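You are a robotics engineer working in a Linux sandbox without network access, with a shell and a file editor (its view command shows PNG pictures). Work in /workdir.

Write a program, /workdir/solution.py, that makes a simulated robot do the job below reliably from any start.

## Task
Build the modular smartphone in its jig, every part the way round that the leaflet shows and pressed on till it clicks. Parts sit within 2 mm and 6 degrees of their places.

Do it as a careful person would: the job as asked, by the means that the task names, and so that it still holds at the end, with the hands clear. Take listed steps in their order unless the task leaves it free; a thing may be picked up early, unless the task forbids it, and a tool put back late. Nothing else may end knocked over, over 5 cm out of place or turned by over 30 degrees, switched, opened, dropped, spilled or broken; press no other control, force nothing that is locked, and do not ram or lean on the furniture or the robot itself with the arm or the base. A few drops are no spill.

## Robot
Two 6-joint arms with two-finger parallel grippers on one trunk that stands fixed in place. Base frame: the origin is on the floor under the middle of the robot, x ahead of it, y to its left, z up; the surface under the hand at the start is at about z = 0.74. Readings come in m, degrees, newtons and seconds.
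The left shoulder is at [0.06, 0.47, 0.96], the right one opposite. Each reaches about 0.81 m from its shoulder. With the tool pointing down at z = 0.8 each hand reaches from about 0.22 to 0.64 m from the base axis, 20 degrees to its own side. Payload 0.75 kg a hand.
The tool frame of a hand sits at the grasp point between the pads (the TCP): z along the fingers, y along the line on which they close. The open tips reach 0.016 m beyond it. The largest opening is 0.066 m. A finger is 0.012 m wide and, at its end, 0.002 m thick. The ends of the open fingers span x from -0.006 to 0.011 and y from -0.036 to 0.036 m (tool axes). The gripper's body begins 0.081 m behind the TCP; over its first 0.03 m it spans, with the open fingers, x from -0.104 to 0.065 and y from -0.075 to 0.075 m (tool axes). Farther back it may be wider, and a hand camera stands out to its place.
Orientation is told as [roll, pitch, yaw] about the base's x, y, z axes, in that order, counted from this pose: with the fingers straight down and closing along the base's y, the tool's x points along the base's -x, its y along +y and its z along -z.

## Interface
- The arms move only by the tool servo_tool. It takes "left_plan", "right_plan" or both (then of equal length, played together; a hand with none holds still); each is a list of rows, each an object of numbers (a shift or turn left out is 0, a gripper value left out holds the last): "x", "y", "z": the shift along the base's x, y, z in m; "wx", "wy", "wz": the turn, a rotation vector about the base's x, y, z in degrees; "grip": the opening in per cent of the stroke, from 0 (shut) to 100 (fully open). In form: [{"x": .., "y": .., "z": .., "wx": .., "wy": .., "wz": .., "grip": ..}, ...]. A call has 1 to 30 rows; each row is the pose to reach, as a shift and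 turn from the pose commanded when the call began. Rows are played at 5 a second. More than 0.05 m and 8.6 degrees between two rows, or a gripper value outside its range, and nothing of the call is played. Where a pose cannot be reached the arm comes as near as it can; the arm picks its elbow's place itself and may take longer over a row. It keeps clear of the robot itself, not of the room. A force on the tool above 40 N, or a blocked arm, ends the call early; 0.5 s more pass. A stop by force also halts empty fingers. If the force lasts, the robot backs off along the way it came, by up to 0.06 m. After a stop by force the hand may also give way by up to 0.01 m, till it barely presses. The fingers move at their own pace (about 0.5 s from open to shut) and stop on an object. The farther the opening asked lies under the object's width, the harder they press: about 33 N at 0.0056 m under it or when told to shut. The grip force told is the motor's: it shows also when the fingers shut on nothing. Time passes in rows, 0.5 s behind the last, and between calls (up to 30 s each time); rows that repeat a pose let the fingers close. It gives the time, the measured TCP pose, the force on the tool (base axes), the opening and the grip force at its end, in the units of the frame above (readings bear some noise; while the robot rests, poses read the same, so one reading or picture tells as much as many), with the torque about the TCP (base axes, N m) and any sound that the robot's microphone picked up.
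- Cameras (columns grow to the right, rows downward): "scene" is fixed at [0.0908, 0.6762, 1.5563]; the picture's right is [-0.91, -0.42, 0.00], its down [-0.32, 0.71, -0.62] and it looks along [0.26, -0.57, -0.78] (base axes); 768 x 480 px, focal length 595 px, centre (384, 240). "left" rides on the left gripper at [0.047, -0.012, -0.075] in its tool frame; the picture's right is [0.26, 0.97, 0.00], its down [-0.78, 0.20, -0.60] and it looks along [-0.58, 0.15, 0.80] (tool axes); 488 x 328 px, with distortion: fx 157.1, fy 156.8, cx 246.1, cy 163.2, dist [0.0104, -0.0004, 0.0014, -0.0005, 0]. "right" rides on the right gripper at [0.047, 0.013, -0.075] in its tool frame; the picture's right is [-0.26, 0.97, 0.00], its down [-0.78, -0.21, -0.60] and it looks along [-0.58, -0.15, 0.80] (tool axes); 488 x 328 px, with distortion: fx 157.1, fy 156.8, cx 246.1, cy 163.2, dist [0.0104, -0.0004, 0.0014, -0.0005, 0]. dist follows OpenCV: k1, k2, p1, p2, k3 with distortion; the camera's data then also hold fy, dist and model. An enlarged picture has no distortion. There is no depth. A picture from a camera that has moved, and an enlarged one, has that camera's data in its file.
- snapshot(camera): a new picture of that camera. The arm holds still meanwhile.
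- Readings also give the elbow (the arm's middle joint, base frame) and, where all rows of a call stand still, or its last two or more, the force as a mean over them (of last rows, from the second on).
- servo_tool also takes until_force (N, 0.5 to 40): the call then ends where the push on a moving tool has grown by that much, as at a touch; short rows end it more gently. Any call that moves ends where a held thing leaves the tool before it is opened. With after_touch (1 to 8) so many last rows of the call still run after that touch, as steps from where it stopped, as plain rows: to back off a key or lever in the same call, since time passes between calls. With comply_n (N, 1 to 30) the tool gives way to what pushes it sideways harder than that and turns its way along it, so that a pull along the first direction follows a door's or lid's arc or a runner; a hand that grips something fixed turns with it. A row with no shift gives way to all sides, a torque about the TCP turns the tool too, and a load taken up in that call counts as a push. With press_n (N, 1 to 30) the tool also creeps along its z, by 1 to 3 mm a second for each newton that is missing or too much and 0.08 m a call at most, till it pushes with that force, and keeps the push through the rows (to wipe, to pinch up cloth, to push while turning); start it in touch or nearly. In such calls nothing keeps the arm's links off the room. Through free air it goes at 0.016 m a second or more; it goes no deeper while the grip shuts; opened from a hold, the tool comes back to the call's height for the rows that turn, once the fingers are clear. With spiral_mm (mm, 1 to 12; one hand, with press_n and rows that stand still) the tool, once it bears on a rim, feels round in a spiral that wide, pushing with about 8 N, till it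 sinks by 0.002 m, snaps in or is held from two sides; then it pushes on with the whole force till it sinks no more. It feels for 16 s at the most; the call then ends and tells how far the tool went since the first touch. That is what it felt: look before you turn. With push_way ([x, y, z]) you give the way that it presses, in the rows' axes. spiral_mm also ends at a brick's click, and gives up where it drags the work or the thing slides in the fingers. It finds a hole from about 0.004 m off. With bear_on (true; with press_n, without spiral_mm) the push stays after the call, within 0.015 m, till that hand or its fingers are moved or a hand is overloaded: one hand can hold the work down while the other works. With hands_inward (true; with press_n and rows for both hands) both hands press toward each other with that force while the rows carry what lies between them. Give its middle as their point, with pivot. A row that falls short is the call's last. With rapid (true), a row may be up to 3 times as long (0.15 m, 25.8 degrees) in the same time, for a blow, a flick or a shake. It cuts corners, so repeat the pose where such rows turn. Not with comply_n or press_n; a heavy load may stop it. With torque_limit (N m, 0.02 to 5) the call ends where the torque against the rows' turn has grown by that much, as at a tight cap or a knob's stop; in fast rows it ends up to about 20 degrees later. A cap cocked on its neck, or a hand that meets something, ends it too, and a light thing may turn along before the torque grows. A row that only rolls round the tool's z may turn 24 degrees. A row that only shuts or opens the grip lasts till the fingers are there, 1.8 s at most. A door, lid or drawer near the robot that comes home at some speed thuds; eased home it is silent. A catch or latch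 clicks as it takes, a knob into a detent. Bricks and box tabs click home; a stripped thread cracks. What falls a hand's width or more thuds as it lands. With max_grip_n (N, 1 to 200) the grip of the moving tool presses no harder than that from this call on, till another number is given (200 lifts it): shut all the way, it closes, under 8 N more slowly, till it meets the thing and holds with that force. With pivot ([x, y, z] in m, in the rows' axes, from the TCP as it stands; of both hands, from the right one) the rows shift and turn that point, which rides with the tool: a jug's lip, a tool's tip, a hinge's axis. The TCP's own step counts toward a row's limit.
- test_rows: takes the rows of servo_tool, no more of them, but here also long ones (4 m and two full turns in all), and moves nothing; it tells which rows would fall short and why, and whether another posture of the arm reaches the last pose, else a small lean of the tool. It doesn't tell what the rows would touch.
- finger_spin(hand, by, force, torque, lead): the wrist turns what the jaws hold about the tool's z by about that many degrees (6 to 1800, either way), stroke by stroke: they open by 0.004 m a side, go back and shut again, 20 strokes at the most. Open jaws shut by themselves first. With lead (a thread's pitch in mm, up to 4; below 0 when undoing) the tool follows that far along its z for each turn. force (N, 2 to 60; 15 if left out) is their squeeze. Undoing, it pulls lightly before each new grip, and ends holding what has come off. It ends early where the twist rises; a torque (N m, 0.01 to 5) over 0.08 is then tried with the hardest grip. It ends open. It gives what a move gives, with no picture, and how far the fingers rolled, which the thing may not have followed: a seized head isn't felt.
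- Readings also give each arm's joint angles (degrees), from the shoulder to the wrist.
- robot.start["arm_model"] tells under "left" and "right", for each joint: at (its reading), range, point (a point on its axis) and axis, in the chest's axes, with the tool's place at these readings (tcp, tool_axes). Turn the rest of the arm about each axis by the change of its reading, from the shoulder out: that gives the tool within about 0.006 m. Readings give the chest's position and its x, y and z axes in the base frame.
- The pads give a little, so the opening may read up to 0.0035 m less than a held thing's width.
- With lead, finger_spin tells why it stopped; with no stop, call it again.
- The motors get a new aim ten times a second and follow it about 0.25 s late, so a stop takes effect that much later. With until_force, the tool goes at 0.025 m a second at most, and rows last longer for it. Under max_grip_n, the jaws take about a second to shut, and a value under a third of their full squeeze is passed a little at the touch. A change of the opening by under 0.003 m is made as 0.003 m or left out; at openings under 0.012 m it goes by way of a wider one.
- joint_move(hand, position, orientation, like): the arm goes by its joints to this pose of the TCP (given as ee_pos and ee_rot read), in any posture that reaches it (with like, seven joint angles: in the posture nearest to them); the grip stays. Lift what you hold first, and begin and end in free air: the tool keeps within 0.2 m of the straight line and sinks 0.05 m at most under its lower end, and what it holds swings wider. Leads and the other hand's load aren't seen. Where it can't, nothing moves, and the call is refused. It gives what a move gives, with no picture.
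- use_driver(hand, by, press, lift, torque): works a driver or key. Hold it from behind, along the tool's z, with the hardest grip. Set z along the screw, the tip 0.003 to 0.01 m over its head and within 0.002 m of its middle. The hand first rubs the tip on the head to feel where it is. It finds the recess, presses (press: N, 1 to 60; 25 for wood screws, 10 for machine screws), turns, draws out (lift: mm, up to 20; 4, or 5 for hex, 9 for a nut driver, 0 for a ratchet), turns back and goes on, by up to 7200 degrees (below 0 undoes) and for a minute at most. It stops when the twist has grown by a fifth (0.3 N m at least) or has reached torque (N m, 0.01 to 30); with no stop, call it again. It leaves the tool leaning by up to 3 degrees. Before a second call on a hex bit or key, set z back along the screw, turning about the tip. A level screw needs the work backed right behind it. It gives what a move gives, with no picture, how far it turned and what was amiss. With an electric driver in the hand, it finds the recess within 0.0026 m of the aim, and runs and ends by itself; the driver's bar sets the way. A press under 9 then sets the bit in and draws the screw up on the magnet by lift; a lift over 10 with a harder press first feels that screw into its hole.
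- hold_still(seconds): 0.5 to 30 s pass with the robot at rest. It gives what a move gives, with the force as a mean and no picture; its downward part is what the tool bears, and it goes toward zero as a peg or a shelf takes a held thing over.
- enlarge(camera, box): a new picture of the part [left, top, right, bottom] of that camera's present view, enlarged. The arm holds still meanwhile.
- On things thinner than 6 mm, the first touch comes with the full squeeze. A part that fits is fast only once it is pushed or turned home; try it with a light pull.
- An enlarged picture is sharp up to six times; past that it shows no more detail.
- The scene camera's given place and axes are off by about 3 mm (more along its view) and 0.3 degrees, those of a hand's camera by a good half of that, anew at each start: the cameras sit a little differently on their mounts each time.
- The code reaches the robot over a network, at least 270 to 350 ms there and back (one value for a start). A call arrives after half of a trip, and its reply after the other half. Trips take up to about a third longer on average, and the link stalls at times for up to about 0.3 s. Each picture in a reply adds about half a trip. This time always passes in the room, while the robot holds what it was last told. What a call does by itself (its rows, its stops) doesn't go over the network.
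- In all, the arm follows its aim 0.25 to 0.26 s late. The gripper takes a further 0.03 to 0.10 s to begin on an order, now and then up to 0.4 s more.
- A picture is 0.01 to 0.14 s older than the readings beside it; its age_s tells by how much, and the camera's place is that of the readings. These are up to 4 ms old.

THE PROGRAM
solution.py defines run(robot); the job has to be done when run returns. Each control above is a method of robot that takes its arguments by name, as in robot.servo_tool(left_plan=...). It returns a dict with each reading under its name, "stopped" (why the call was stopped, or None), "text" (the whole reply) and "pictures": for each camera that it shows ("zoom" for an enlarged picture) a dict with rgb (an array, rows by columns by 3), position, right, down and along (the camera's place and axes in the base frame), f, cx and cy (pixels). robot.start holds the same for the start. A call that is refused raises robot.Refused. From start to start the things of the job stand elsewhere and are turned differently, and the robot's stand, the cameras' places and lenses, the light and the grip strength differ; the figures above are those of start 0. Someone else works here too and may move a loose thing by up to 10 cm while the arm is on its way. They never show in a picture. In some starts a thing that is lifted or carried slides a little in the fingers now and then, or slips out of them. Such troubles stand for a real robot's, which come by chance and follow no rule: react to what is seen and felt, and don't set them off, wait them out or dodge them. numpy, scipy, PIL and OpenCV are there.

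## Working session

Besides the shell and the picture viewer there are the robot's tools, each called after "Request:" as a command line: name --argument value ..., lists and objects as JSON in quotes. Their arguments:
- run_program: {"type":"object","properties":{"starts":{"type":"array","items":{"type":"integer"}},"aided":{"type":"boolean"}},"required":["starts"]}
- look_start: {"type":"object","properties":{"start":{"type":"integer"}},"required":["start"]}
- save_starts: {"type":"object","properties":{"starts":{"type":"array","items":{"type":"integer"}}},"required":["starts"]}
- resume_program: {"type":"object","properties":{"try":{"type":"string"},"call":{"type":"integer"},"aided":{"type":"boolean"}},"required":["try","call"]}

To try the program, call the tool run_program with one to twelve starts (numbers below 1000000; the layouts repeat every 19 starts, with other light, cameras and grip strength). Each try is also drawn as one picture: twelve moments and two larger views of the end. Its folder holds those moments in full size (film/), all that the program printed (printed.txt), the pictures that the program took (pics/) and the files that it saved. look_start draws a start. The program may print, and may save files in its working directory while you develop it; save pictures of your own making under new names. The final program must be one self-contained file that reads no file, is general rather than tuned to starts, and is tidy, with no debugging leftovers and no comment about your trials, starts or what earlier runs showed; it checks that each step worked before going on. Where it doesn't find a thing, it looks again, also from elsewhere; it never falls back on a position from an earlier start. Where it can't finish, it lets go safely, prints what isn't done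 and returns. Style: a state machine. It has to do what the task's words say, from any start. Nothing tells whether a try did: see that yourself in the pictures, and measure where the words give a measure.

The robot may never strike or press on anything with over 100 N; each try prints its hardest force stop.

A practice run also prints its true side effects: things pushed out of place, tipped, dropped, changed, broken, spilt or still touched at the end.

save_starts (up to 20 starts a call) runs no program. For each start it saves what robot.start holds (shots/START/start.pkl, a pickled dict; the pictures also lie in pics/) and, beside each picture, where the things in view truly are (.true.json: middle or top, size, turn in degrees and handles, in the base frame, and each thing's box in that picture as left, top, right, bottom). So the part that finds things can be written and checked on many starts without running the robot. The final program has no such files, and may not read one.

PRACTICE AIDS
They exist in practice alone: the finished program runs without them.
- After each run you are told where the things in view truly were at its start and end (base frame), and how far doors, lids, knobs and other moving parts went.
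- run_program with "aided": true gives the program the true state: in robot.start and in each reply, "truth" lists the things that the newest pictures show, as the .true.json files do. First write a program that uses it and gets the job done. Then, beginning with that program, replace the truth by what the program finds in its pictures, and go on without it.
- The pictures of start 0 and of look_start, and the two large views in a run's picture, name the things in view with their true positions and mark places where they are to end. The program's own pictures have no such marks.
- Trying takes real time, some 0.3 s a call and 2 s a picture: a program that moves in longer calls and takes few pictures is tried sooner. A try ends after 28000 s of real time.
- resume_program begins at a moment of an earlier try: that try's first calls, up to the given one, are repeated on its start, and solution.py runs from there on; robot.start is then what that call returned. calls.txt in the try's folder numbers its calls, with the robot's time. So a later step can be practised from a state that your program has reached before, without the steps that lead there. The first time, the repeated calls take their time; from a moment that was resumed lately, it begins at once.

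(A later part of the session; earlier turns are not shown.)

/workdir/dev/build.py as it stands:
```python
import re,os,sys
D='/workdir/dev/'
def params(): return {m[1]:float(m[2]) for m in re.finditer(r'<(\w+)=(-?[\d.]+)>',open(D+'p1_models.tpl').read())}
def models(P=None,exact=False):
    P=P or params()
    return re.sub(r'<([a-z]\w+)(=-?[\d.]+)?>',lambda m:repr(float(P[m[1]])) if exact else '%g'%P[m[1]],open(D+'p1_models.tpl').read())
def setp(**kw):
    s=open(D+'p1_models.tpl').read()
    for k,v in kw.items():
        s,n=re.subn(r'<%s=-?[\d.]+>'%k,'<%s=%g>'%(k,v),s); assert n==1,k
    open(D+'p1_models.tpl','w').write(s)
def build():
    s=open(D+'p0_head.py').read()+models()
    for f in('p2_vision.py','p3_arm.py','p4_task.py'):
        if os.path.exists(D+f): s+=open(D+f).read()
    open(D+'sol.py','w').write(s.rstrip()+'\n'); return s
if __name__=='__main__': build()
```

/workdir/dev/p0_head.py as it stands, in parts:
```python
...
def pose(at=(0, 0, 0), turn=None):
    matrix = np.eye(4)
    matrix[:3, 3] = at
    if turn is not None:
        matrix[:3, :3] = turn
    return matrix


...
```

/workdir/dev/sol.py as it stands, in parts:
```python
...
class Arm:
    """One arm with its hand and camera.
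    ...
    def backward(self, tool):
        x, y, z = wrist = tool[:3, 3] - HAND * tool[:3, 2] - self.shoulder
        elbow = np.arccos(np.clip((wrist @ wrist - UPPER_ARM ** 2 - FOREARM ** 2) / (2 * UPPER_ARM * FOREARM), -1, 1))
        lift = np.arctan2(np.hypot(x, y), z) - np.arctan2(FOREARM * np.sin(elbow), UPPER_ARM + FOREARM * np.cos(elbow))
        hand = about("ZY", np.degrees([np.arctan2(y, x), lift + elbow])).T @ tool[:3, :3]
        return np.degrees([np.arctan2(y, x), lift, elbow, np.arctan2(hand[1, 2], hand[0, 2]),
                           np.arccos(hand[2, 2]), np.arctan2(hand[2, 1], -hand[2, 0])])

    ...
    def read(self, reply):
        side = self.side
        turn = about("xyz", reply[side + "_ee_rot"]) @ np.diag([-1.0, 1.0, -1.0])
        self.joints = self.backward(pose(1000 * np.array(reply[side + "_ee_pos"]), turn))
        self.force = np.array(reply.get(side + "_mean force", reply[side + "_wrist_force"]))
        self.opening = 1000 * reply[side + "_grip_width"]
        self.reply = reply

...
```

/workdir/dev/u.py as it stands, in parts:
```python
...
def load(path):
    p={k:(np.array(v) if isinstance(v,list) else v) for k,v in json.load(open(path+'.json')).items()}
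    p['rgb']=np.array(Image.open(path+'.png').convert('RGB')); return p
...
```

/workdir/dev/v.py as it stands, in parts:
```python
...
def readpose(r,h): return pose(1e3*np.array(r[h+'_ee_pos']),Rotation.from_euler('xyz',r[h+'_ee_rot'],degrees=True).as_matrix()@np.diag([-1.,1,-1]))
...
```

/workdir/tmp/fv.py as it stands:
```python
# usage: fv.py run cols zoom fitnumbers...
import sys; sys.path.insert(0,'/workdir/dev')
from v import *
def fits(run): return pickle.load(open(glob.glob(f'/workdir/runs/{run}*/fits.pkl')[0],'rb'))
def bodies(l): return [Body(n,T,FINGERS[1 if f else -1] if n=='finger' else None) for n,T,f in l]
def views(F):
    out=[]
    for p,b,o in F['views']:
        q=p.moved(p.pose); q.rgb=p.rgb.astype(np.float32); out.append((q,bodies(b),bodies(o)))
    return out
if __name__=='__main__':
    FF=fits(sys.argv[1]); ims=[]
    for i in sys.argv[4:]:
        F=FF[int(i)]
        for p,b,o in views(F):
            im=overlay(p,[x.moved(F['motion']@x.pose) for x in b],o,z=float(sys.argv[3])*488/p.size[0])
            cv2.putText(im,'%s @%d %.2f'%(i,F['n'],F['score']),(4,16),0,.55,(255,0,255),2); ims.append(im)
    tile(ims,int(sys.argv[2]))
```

```bash
cd /workdir && sed -n '131,$p' runs/019_start3/log.txt | grep -v '^[0-9]* press.*\[\]$' | cut -c1-150; python tmp/fv.py 019 3 1 9 11 13 22 27 31 33 35 52 58 60 62
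```

```text
147 opened t 214.2 [ 0.12  0.63  1.15 -0.56 -0.13  0.18] F [ 1.   -0.54 -0.55] open 20.8  []
   fit#43 @149 ['jig', 'logic board'] score 0.79 n 1633 [-0.17  0.29  0.33  0.05  0.07 -0.05] sd [0.02 0.03 0.05]
   fit#44 @149 ['chip shield'] score 0.84 n 100 [-0.73 -0.66  2.44 -1.94  2.14  0.8 ] sd [0.1  0.34 0.58]
152 settled in 2 t 220.6 [-1.4   0.76 -1.32  0.36 -0.   -0.5 ] F [ 1.28 -0.66 -2.02] open 0.0  []
153 landed t 223.0 [-0.06  0.6   0.35  0.14 -0.48 -0.63] F [ 0.48 -0.53  4.49] open 0.0  []
156 press 9 t 227.4 [-0.03  0.55 -0.61  0.12 -0.68 -0.65] F [ 0.77 -0.66 11.01] open 0.0  ['heard: snap']
163 eased t 237.5 [-0.1   0.47 -0.67  0.34 -0.29 -0.53] F [-1.9  2.   5.2] open 0.0  []
165 clear t 240.3  F [-0.59  0.22 -0.54] open 40.0  []
   fit#45 @166 ['jig', 'logic board'] score 0.77 n 2144 [-0.22 -0.19  0.18 -0.04  0.09 -0.03] sd [0.02 0.03 0.05]
   fit#46 @166 ['chip shield'] score 0.81 n 140 [-0.11  0.13  0.1   0.93  0.39 -0.15] sd [0.05 0.25 0.5 ]
===== vibration module
   fit#47 @168 ['left board', 'socket board'] score 0.95 n 201 [ 0.19  0.57  0.52 -0.16  0.02 -0.02] sd [0.13 0.14 0.09]
173 settled in 5 t 252.6 [ 0.47 -0.27 -0.96  0.16  0.16  0.01] F [-0.98 -0.12 -2.27] open 25.0  []
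   fit#48 @174 ['vibration module'] score 0.76 n 219 [ 0.47 -0.02 -0.32 -0.    0.    1.71] sd [0.03 0.1  0.23]
178 settled in 4 t 259.0 [-0.49 -0.3   0.29  0.16  0.45  0.16] F [-2.02 -0.17  0.05] open 25.0  []
179 closed t 260.4 [-1.25  0.06  0.38  0.2   0.67  0.16] F [-2.37  0.72  0.25] open 10.1  []
held [-1.18 -0.42  0.36  0.38 -0.58  0.16]
180 lifted t 261.9  F [ 0.3  0.3 -2.7] open 10.1  []
   fit#49 @181 ['vibration module'] score 0.90 n 131 [-0.56 -0.49 -0.   -1.63  0.17  0.48] sd [0.07 0.11 0.21]
held [-0.73  0.14  0.37  0.22  1.05 -0.31]
   fit#50 @183 ['jig', 'logic board'] score 0.82 n 1467 [-0.51 -0.76 -0.76 -0.01  0.07 -0.03] sd [0.05 0.04 0.12]
186 settled in 3 t 271.4 [ 0.74 -0.67  1.12 -0.65 -0.22  0.06] F [ 3.3  -3.42 -2.02] open 10.1  []
   fit#51 @187 ['jig', 'logic board'] score 0.84 n 1000 [ 0.4   0.02 -0.12 -0.02  0.04 -0.06] sd [0.03 0.04 0.1 ]
188 landed t 274.5 [-0.6   0.02  1.33 -0.78 -0.15  0.17] F [-0.69  0.95  3.94] open 10.1  []
   fit#52 @189 ['jig', 'logic board'] score 0.81 n 971 [ 0.19 -0.28 -0.21 -0.12  0.09  0.15] sd [0.03 0.03 0.08]
   fit#53 @190 ['vibration module'] score 0.81 n 130 [-0.01  0.04 -0.05 -0.12  0.17 -0.14] sd [0.07 0.12 0.22]
held [-0.77  0.14  0.43  0.05  1.17 -0.17]
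190 now t 274.5 [-0.36  0.3   1.07 -0.73 -0.12  0.18] F [-0.69  0.95  3.94] open 10.1  []
191 opened t 277.2 [-0.08  0.36 -0.3  -0.84 -0.21  0.26] F [ 2.5  -2.95  3.11] open 14.0  []
   fit#54 @193 ['jig', 'logic board'] score 0.77 n 836 [-0.19  0.18 -0.05  0.14 -0.03 -0.17] sd [0.02 0.02 0.06]
   fit#55 @193 ['vibration module'] score 0.95 n 107 [-0.72  0.38  0.38 -0.63  0.55  0.43] sd [0.09 0.23 0.41]
197 settled in 3 t 284.9 [ 0.9  -1.1  -0.15 -0.37 -0.71 -0.16] F [ 2.55 -3.68 -2.66] open 0.0  []
198 landed t 287.4 [-0.45  1.3  -0.15  0.22 -0.51 -0.3 ] F [-2.42  1.76  3.36] open 0.0  []
200 landed t 291.4 [ 0.33 -0.2  -0.55 -0.08 -0.6  -0.19] F [ 1.91 -2.11  5.22] open 0.0  []
204 press 12 t 297.2 [ 0.21  0.55 -1.56  0.02 -0.5  -0.2 ] F [ 0.39 -0.77 14.04] open 0.0  ['heard: snap']
211 eased t 307.2 [ 0.16  0.59 -1.44  0.34 -0.12 -0.17] F [-3.3  3.8  4.7] open 0.0  []
213 clear t 309.9  F [-1.69  1.8  -0.3 ] open 40.0  []
   fit#56 @214 ['jig', 'logic board'] score 0.77 n 1246 [-0.11  0.15  0.06  0.08  0.04  0.12] sd [0.03 0.03 0.07]
   fit#57 @214 ['vibration module'] score 0.82 n 104 [-0.18 -0.03 -0.64 -1.45  0.63  0.99] sd [0.1  0.31 0.56]
===== socket board
   fit#58 @216 ['left board', 'socket board'] score 0.97 n 341 [-0.87  0.56 -0.87 -0.11 -0.06  0.07] sd [0.08 0.1  0.18]
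219 settled in 3 t 319.4 [-0.46 -0.62 -1.45  0.49  0.77 -0.24] F [-2.66  1.09  0.94] open 27.9  []
   fit#59 @220 ['socket board'] score 0.97 n 412 [ 0.04 -0.47 -0.59 -0.    0.   -0.15] sd [0.02 0.05 0.12]
232 settled in 12 t 337.6 [-1.25  0.32 -1.63  0.46  0.72 -0.76] F [-1.88  0.58  1.33] open 27.9  []
233 closed t 339.0 [-0.29  0.58 -1.41  0.6   0.55 -0.97] F [-0.62  0.7   0.14] open 14.3  []
held [-0.14 -0.61 -1.42  0.72 -0.38 -0.97]
234 lifted t 340.5  F [-1.1 -0.4 -2.5] open 14.3  []
   fit#60 @235 ['socket board'] score 0.82 n 376 [-0.23  0.9   0.04 -0.05  0.33 -0.61] sd [0.04 0.08 0.16]
held [-1.03 -0.37 -1.47  0.39 -0.33 -0.36]
   fit#61 @237 ['jig', 'logic board'] score 0.76 n 1751 [ 0.7  -1.02  0.97 -0.01 -0.08  0.01] sd [0.04 0.03 0.1 ]
238 settled in 1 t 346.6 [ 0.46  0.91 -0.05  0.02  0.11  0.18] F [-0.58  0.64  1.44] open 14.3  []
   fit#62 @239 ['jig', 'logic board'] score 0.78 n 1381 [ 0.06 -0.15 -0.26  0.05 -0.01 -0.1 ] sd [0.03 0.02 0.07]
240 landed t 349.8 [-0.54 -1.03  2.68 -0.75  0.14  0.38] F [ 1.49 -1.33  3.2 ] open 14.3  []
241 up t 351.3 [ 0.24  0.12  5.28 -0.55  0.13  0.39] F [ 2.07 -2.08 -2.13] open 14.3  []
242 landed t 353.7 [ 0.18 -0.66  2.4  -0.86  0.04  0.48] F [ 0.47 -0.05  3.47] open 14.3  []
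   fit#63 @243 ['jig', 'logic board'] score 0.85 n 1396 [-0.1  -0.15  0.91 -0.3  -0.17 -0.15] sd [0.02 0.02 0.06]
   fit#64 @244 ['socket board'] score 0.82 n 422 [-0.12  0.01 -0.09  0.36  0.81 -0.22] sd [0.03 0.09 0.16]
held [-1.04 -0.26 -1.37 -0.42 -0.69 -0.14]
244 now t 353.7 [ 0.1  -0.37  3.21 -0.35 -0.15  0.11] F [ 0.47 -0.05  3.47] open 14.3  []
245 opened t 356.4 [ 0.9   1.82  3.28 -0.14  0.05  0.31] F [ 0.68  0.12 -0.07] open 17.3  []
   fit#65 @247 ['jig', 'logic board'] score 0.77 n 1241 [-0.39  0.35 -0.79  0.16  0.07 -0.03] sd [0.03 0.02 0.05]
   fit#66 @247 ['socket board'] score 0.55 n 188 [ -0.2    0.19   2.38   2.71   6.5  -11.34] sd [0.14 0.26 0.59]
249 settled in 1 t 361.4 [ 0.22  0.15  1.41 -0.03  0.14  0.16] F [-4.2   5.04  0.71] open 0.0  []
250 landed t 363.8 [ 0.27 -1.2   3.34 -0.54 -0.04  0.24] F [-2.83  2.66  5.76] open 0.0  []
260 eased t 378.4 [ 0.54 -1.55  3.29 -0.43  0.15  0.26] F [-3.9  3.5 10.5] open 0.0  []
262 clear t 381.1  F [ 2.19 -2.62 -0.76] open 40.0  []
   fit#67 @263 ['jig', 'logic board'] score 0.86 n 1556 [-0.1  -0.17  0.05  0.03  0.    0.09] sd [0.03 0.02 0.05]
   fit#68 @263 ['socket board'] score 0.35 n 207 [ 0.19  0.24  2.5   5.42  5.89 -6.89] sd [0.15 0.22 0.61]
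===== card reader
   fit#69 @265 ['left board', 'card reader'] score 0.91 n 239 [-1.74  0.03 -0.17  0.06 -0.04  0.07] sd [0.14 0.18 0.08]
268 settled in 3 t 391.8 [ 0.01  0.01 -1.21 -0.24  0.27  0.51] F [-0.71 -0.02  1.06] open 34.1  []
   fit#70 @269 ['card reader'] score 0.88 n 248 [-0.15 -0.96 -0.43 -0.   -0.   -0.07] sd [0.07 0.02 0.15]
280 settled in 11 t 408.4 [-0.5   0.21 -0.53  0.08  0.79 -0.27] F [ 0.27 -0.63 -2.79] open 34.1  []
281 closed t 410.3 [ 1.3   0.83 -0.19 -0.01  0.36 -0.27] F [ 1.02 -0.57 -0.23] open 18.9  []
held [ 0.48  1.47 -0.18  0.35  0.08 -0.27]
282 lifted t 411.8  F [ 2.5 -0.3 -3.1] open 18.9  []
   fit#71 @283 ['card reader'] score 0.64 n 189 [-0.26  1.19 -0.02  0.06  1.03 -0.27] sd [0.14 0.05 0.25]
held [ 0.23  0.28 -0.17  0.41 -0.94 -0.  ]
   fit#72 @285 ['jig', 'logic board'] score 0.79 n 1651 [ 1.06  0.06  0.23  0.06 -0.06 -0.1 ] sd [0.03 0.03 0.07]
287 settled in 2 t 420.2 [-0.    1.38 -0.58  0.04  0.54  0.07] F [-1.01  0.99 -1.8 ] open 18.9  []
   fit#73 @288 ['jig', 'logic board'] score 0.70 n 1412 [-0.51  0.43  0.53 -0.05 -0.01  0.05] sd [0.03 0.02 0.08]
289 landed t 423.3 [ 0.22 -0.47  1.24 -0.28  0.6   0.29] F [-0.55  0.06  3.46] open 18.9  []
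   fit#74 @290 ['jig', 'logic board'] score 0.65 n 1366 [ 0.25 -0.01  0.31 -0.1  -0.05  0.05] sd [0.03 0.02 0.07]
   fit#75 @291 ['card reader'] score 1.00 n 202 [ 0.23  0.2   0.48 -0.76 -0.28  0.39] sd [0.1  0.04 0.17]
held [ 0.47  0.07 -0.65 -0.35 -0.67 -0.4 ]
291 now t 423.3 [ 0.41 -0.44  2.02 -0.6   1.26  0.74] F [-0.55  0.06  3.46] open 18.9  []
292 opened t 426.1 [-0.73 -0.85  2.75 -0.39  1.55  0.66] F [-4.47  3.12  0.2 ] open 22.7  []
   fit#76 @294 ['jig', 'logic board'] score 0.59 n 1613 [-0.23  0.36 -0.47  0.29 -0.03 -0.01] sd [0.02 0.02 0.06]
   fit#77 @294 ['card reader'] score 0.71 n 159 [ 1.8   0.37  6.95 -1.32 16.57  0.25] sd [0.04 0.07 0.28]
297 settled in 2 t 432.5 [-0.17 -0.04 -0.22 -0.17  0.37  0.29] F [ 1.21 -1.25 -1.85] open 0.0  []
298 landed t 434.9 [-0.22 -0.06 -0.09 -0.18  0.28  0.16] F [-1.    1.15  3.99] open 0.0  []
299 press 3 t 436.4 [-0.21  0.02 -1.16 -0.19  0.19  0.15] F [-1.64  1.71  6.27] open 0.0  ['heard: snap']
308 eased t 449.4 [-0.52  0.26 -1.08 -0.08  0.28  0.15] F [-2.5  3.8  2.5] open 0.0  []
310 clear t 452.2  F [-0.65  0.9  -0.36] open 40.0  []
   fit#78 @311 ['jig', 'logic board'] score 0.58 n 1845 [-0.22  0.23 -0.13  0.12 -0.   -0.06] sd [0.03 0.02 0.06]
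   fit#79 @311 ['card reader'] score 1.00 n 137 [ 0.21  0.07  0.67 -0.69 -0.68  0.69] sd [0.16 0.08 0.32]
```

View /workdir/tmp/a.png

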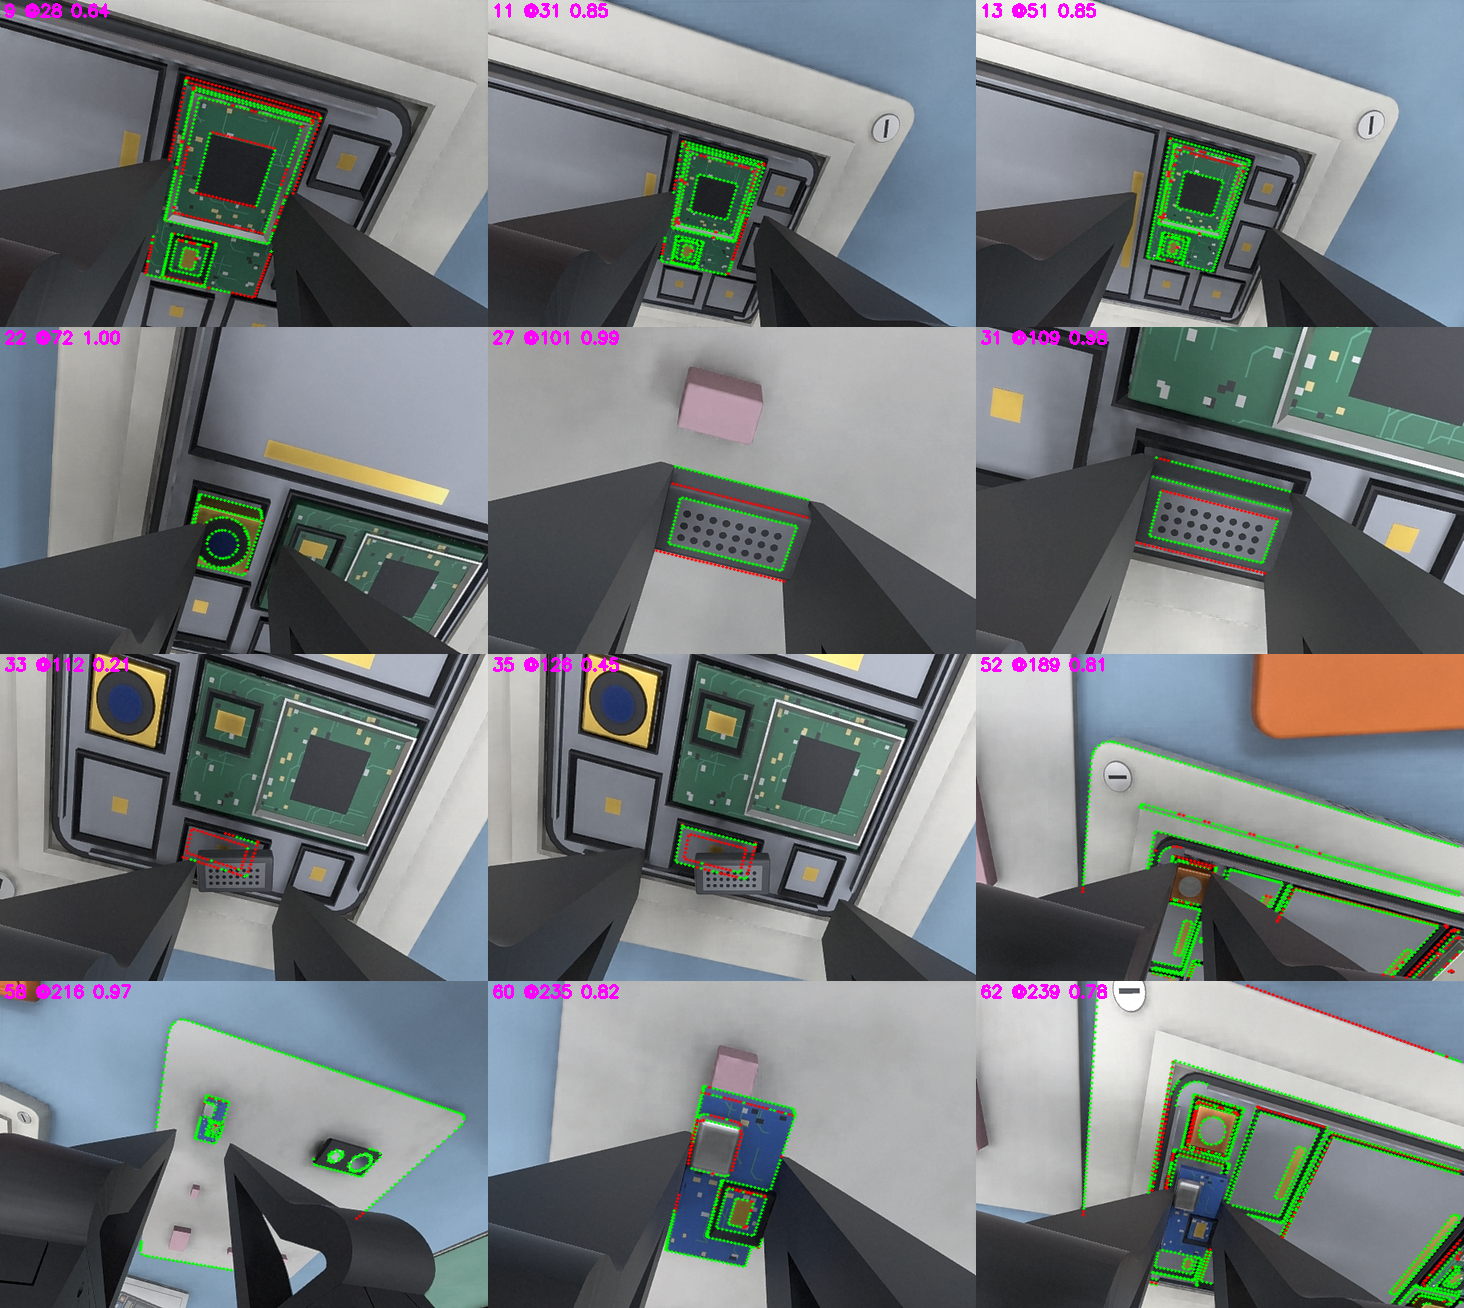

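```bash
cd /workdir && cat > tmp/id7.py <<'E'
import sys; sys.path.insert(0,'dev')
from v import *
st,log=pickle.load(open(glob.glob(f'runs/{sys.argv[1]}*/log.pkl')[0],'rb'))
class R: start=st
h=sys.argv[2]
a=Arm(R,h); C=readpose(st,h); C[:3,:3]=np.diag([-1.,1,-1]); d0=a.joints
rng=[tuple(map(int,s.split('-'))) for s in sys.argv[3:]]
for n,name,k,r in log:
    if name!='servo_tool' or h+'_plan' not in k: continue
    l=k[h+'_plan'][-1]
    C=pose(C[:3,3]+1e3*np.array([l[c] for c in 'xyz']),Rotation.from_rotvec([l[c] for c in('wx','wy','wz')],degrees=True).as_matrix()@C[:3,:3])
    q0=a.joints; a.read(r); q=a.joints; dr=a.backward(C)
    if any(x<=n<=y for x,y in rng): print(n,len(k[h+'_plan']),'daim',dr-d0,'dq',q-q0,'aim-q',dr-q,'Fz %.1f'%a.force[2])
    d0=dr
E
python tmp/id7.py 019 left 104-114 215-233 264-282
```

```text
104 3 daim [-0.49  1.17  0.51 -0.35 -0.83  0.36] dq [-0.26  1.11  0.06 -0.2  -1.15 -0.01] aim-q [-0.56  0.47  0.41  0.11 -1.22 -0.22] Fz 1.3
105 3 daim [-0.12 -0.38  0.06  0.02  0.22 -0.01] dq [-0.34  0.05  0.13  0.16  0.16  0.05] aim-q [-0.33  0.04  0.34 -0.04 -1.16 -0.27] Fz 0.2
107 8 daim [ 0.13  1.04  0.25  0.34 -0.7   0.05] dq [-0.04  0.29  0.48  0.32 -0.96  0.07] aim-q [-0.16  0.78  0.1  -0.02 -0.89 -0.29] Fz 2.2
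110 3 daim [-0.04 -1.14  0.37  0.15 -0.44  0.07] dq [ 0.02  0.08  0.19  0.02 -0.14 -0.1 ] aim-q [-0.22 -0.44  0.27  0.1  -1.19 -0.13] Fz 1.8
111 2 daim [ 0.02 -1.75  0.   -0.03  1.88 -0.01] dq [ 0.03 -1.33  0.26 -0.07  1.52  0.04] aim-q [-0.23 -0.86  0.02  0.14 -0.83 -0.18] Fz -1.8
113 3 daim [ 0.02  0.58  0.16 -0.02 -0.35 -0.04] dq [-0.01 -0.03  0.19  0.06  0.12  0.04] aim-q [-0.19 -0.25 -0.01  0.06 -1.3  -0.26] Fz -1.1
114 3 daim [ 0.77  0.92  0.21 -1.78 -1.99  1.79] dq [ 0.38  0.19  0.03 -1.58 -2.07  1.44] aim-q [ 0.2   0.48  0.16 -0.14 -1.22  0.08] Fz 1.6
215 14 daim [ 21.64 -33.11  61.74  -0.69 -30.18   7.51] dq [ 21.86 -34.94  61.58  -0.61 -29.93   7.7 ] aim-q [-0.19  1.32  0.06 -0.08 -1.44 -0.42] Fz 1.2
217 3 daim [-0.19  6.05 -0.72  0.98 -2.28 -0.38] dq [-0.04  6.15 -0.07  1.28 -2.11 -0.45] aim-q [-0.34  1.21 -0.59 -0.38 -1.61 -0.34] Fz 1.2
218 3 daim [-0.04 -3.22 -0.06 -0.37 -0.34  0.34] dq [-0.01 -2.19 -0.2  -0.3  -0.44  0.04] aim-q [-0.37  0.18 -0.45 -0.45 -1.51 -0.04] Fz -2.6
219 3 daim [-0.01  1.89 -0.22  0.1   0.61  0.06] dq [-0.    0.97 -0.2  -0.33  0.66  0.1 ] aim-q [-0.37  1.1  -0.46 -0.02 -1.56 -0.08] Fz 0.9
221 3 daim [-0.01  1.33  1.26 -0.02 -3.13  0.12] dq [-0.03  1.04  0.64  0.02 -2.89  0.11] aim-q [-0.35  1.39  0.16 -0.07 -1.79 -0.07] Fz 1.6
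222 3 daim [-0.02  0.17 -0.73  0.12  0.61  0.11] dq [-0.01  0.04 -0.03  0.08  0.41 -0.07] aim-q [-0.36  1.51 -0.54 -0.03 -1.6   0.12] Fz 1.0
223 3 daim [-0.01  0.06 -0.03  0.08 -0.02 -0.07] dq [-0.02  0.01 -0.01  0.01  0.01  0.07] aim-q [-0.35  1.56 -0.56  0.05 -1.62 -0.03] Fz 1.0
224 3 daim [-0.02  0.05 -0.01  0.1   0.03  0.08] dq [-0.01  0.38 -0.06  0.02 -0.04 -0.01] aim-q [-0.36  1.23 -0.51  0.13 -1.55  0.07] Fz 1.0
225 3 daim [-0.01 -1.6  -0.04  0.1   0.1  -0.03] dq [-0.02 -0.4  -0.13  0.45  0.32  0.28] aim-q [-0.35  0.04 -0.43 -0.21 -1.77 -0.24] Fz -2.6
226 3 daim [-0.02  1.69 -0.14 -0.15  0.2   0.31] dq [ 0.02  0.43 -0.04 -0.26 -0.23  0.25] aim-q [-0.38  1.29 -0.53 -0.1  -1.34 -0.18] Fz 1.6
227 3 daim [ 0.02 -1.59 -0.03  0.01  0.12  0.26] dq [-0.03 -0.56 -0.08 -0.06  0.08  0.  ] aim-q [-0.33  0.27 -0.48 -0.03 -1.3   0.07] Fz -2.5
228 3 daim [-0.02  1.73 -0.1   0.1   0.27  0.02] dq [-0.22  0.86 -0.18 -0.03  0.74  0.13] aim-q [-0.14  1.14 -0.4   0.1  -1.78 -0.04] Fz 1.3
229 3 daim [ 0.52 -1.93  1.05 -0.63 -1.19 -0.81] dq [-0.   -1.    0.26 -0.48 -1.04 -0.53] aim-q [ 0.39  0.2   0.39 -0.06 -1.92 -0.32] Fz -2.4
230 3 daim [ 0.14  1.89 -0.84  0.09  0.88  0.36] dq [0.19 0.92 0.06 0.02 0.37 0.  ] aim-q [ 0.35  1.17 -0.5   0.01 -1.41  0.03] Fz 1.1
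231 3 daim [ 0.08 -1.7   0.07 -0.02 -0.09  0.  ] dq [ 0.11 -0.77 -0.07 -0.03  0.14  0.21] aim-q [ 0.31  0.24 -0.36  0.02 -1.64 -0.17] Fz -2.7
232 3 daim [-0.3   1.72 -0.09  0.46  0.16  0.22] dq [0.03 0.72 0.05 0.25 0.01 0.26] aim-q [-0.02  1.24 -0.5   0.24 -1.48 -0.21] Fz 1.3
233 3 daim [ 0.03 -0.58  0.05 -0.23 -0.11  0.27] dq [-0.02  0.   -0.09  0.4   0.   -0.16] aim-q [ 0.04  0.66 -0.35 -0.39 -1.6   0.22] Fz 0.1
264 21 daim [ 46.01 -36.4   68.29   2.16 -31.36 -60.43] dq [ 45.94 -37.78  67.14   2.43 -30.03 -60.13] aim-q [-0.03  0.89  0.52 -0.26 -1.76 -0.41] Fz 2.5
266 3 daim [ 2.34  5.83  0.97 -2.82 -4.59  4.75] dq [ 2.06  5.69  0.98 -2.9  -4.74  4.19] aim-q [ 0.25  1.03  0.51 -0.17 -1.61  0.15] Fz 1.4
267 3 daim [ 0.38 -3.04 -0.48  0.2   0.43 -0.36] dq [ 0.47 -1.96 -0.    0.48  0.68  0.01] aim-q [ 0.17 -0.05  0.04 -0.46 -1.87 -0.22] Fz -2.7
268 3 daim [-0.17  1.83 -0.02 -0.5  -0.21  0.01] dq [-0.01  0.73 -0.01 -0.57 -0.49 -0.3 ] aim-q [ 0.01  1.05  0.02 -0.39 -1.59  0.1 ] Fz 1.1
270 3 daim [-0.01  1.74 -0.03 -0.03 -1.37 -0.31] dq [ 0.03  1.93 -0.06 -0.13 -1.05  0.1 ] aim-q [-0.04  0.87  0.06 -0.29 -1.91 -0.3 ] Fz 1.5
271 3 daim [ 0.03 -1.66 -0.05 -0.07  0.01  0.1 ] dq [ 0.01 -1.01 -0.04  0.02 -0.29 -0.33] aim-q [-0.01  0.22  0.06 -0.38 -1.61  0.14] Fz -2.3
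272 3 daim [ 0.    1.81 -0.06 -0.02  0.25 -0.36] dq [ 0.02  0.73  0.07 -0.41 -0.03  0.09] aim-q [-0.03  1.3  -0.08 -0.   -1.34 -0.32] Fz 1.5
273 3 daim [ 0.02 -1.4   0.09  0.13 -0.06  0.1 ] dq [ 0.01 -0.35  0.01  0.27  0.27 -0.04] aim-q [-0.01  0.25 -0.   -0.15 -1.68 -0.17] Fz -3.0
274 3 daim [ 0.01  1.52 -0.01 -0.07 -0.09 -0.04] dq [ 0.04  0.55 -0.06 -0.05  0.03  0.09] aim-q [-0.04  1.22  0.05 -0.16 -1.79 -0.31] Fz 1.3
275 3 daim [-0.47 -1.64 -0.04  0.84  0.05  0.1 ] dq [ 0.01 -0.16  0.05  0.56 -0.23  0.02] aim-q [-0.52 -0.26 -0.04  0.12 -1.51 -0.23] Fz -2.1
276 3 daim [-0.09 -0.04  0.05  0.06  0.02  0.02] dq [-0.14 -0.36 -0.02  0.12  0.19  0.04] aim-q [-0.47  0.05  0.03  0.06 -1.68 -0.25] Fz -2.2
277 3 daim [ 0.32  1.68 -0.04 -0.57 -0.01  0.05] dq [-0.21  0.49 -0.01  0.16 -0.16 -0.64] aim-q [ 0.06  1.25 -0.01 -0.67 -1.52  0.44] Fz 1.5
278 3 daim [-0.08 -1.65  0.01  0.51  0.07  0.5 ] dq [-0.   -0.38  0.03  0.22  0.48  0.3 ] aim-q [-0.01 -0.03 -0.03 -0.38 -1.93  0.64] Fz -2.4
279 3 daim [-0.01  1.63  0.01 -0.09 -0.23 -0.49] dq [ 0.07  0.49 -0.04 -0.5  -0.71  0.52] aim-q [-0.09  1.11  0.02  0.03 -1.45 -0.38] Fz 1.3
280 3 daim [ 0.08 -1.67 -0.02 -0.01  0.23  0.27] dq [-0.04 -0.22  0.02  0.37  0.34 -0.06] aim-q [ 0.02 -0.35 -0.02 -0.35 -1.57 -0.04] Fz -2.8
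281 3 daim [-0.04  0.86  0.01  0.11 -0.05 -0.07] dq [ 0.18 -0.04 -0.05 -0.2  -0.33  0.35] aim-q [-0.2   0.56  0.04 -0.04 -1.29 -0.46] Fz -0.2
282 3 daim [ 0.03 -5.98  0.15 -0.16  5.05 -0.1 ] dq [ 0.   -5.17  0.07 -0.02  4.84 -0.14] aim-q [-0.17 -0.25  0.12 -0.19 -1.08 -0.43] Fz -3.1
```

```bash
cd /workdir; ls; ls dev tmp; wc -l dev/*.py dev/*.tpl
```

```text
dev
pics
runs
shots
solution.py
start0
tmp
dev:
__pycache__
build.py
calib.py
dbg.py
p0_head.py
p1_models.tpl
p2_vision.py
p3_arm.py
sol.py
u.py
v.py
x.py

tmp:
a.png
b.png
c.png
c1.py
c2.py
c3.py
c4.py
c5.py
c6.py
c7.py
f.py
fv.py
groups.pkl
id1.py
id2.py
id3.py
id4.py
id5.py
id6.py
id7.py
id8.py
id9.py
k.py
lay.py
layouts.pkl
leaf.py
leaflet.png
m0.png
m1.png
m2.png
m3.png
m4.png
mo.py
mont.py
r.py
reach.py
reach2.py
t1.py
t2.py
t3.py
tr.py
tr2.py
   17 dev/build.py
   47 dev/calib.py
   36 dev/dbg.py
   81 dev/p0_head.py
  225 dev/p2_vision.py
  183 dev/p3_arm.py
  674 dev/sol.py
   27 dev/u.py
   26 dev/v.py
   50 dev/x.py
  185 dev/p1_models.tpl
 1551 total
```

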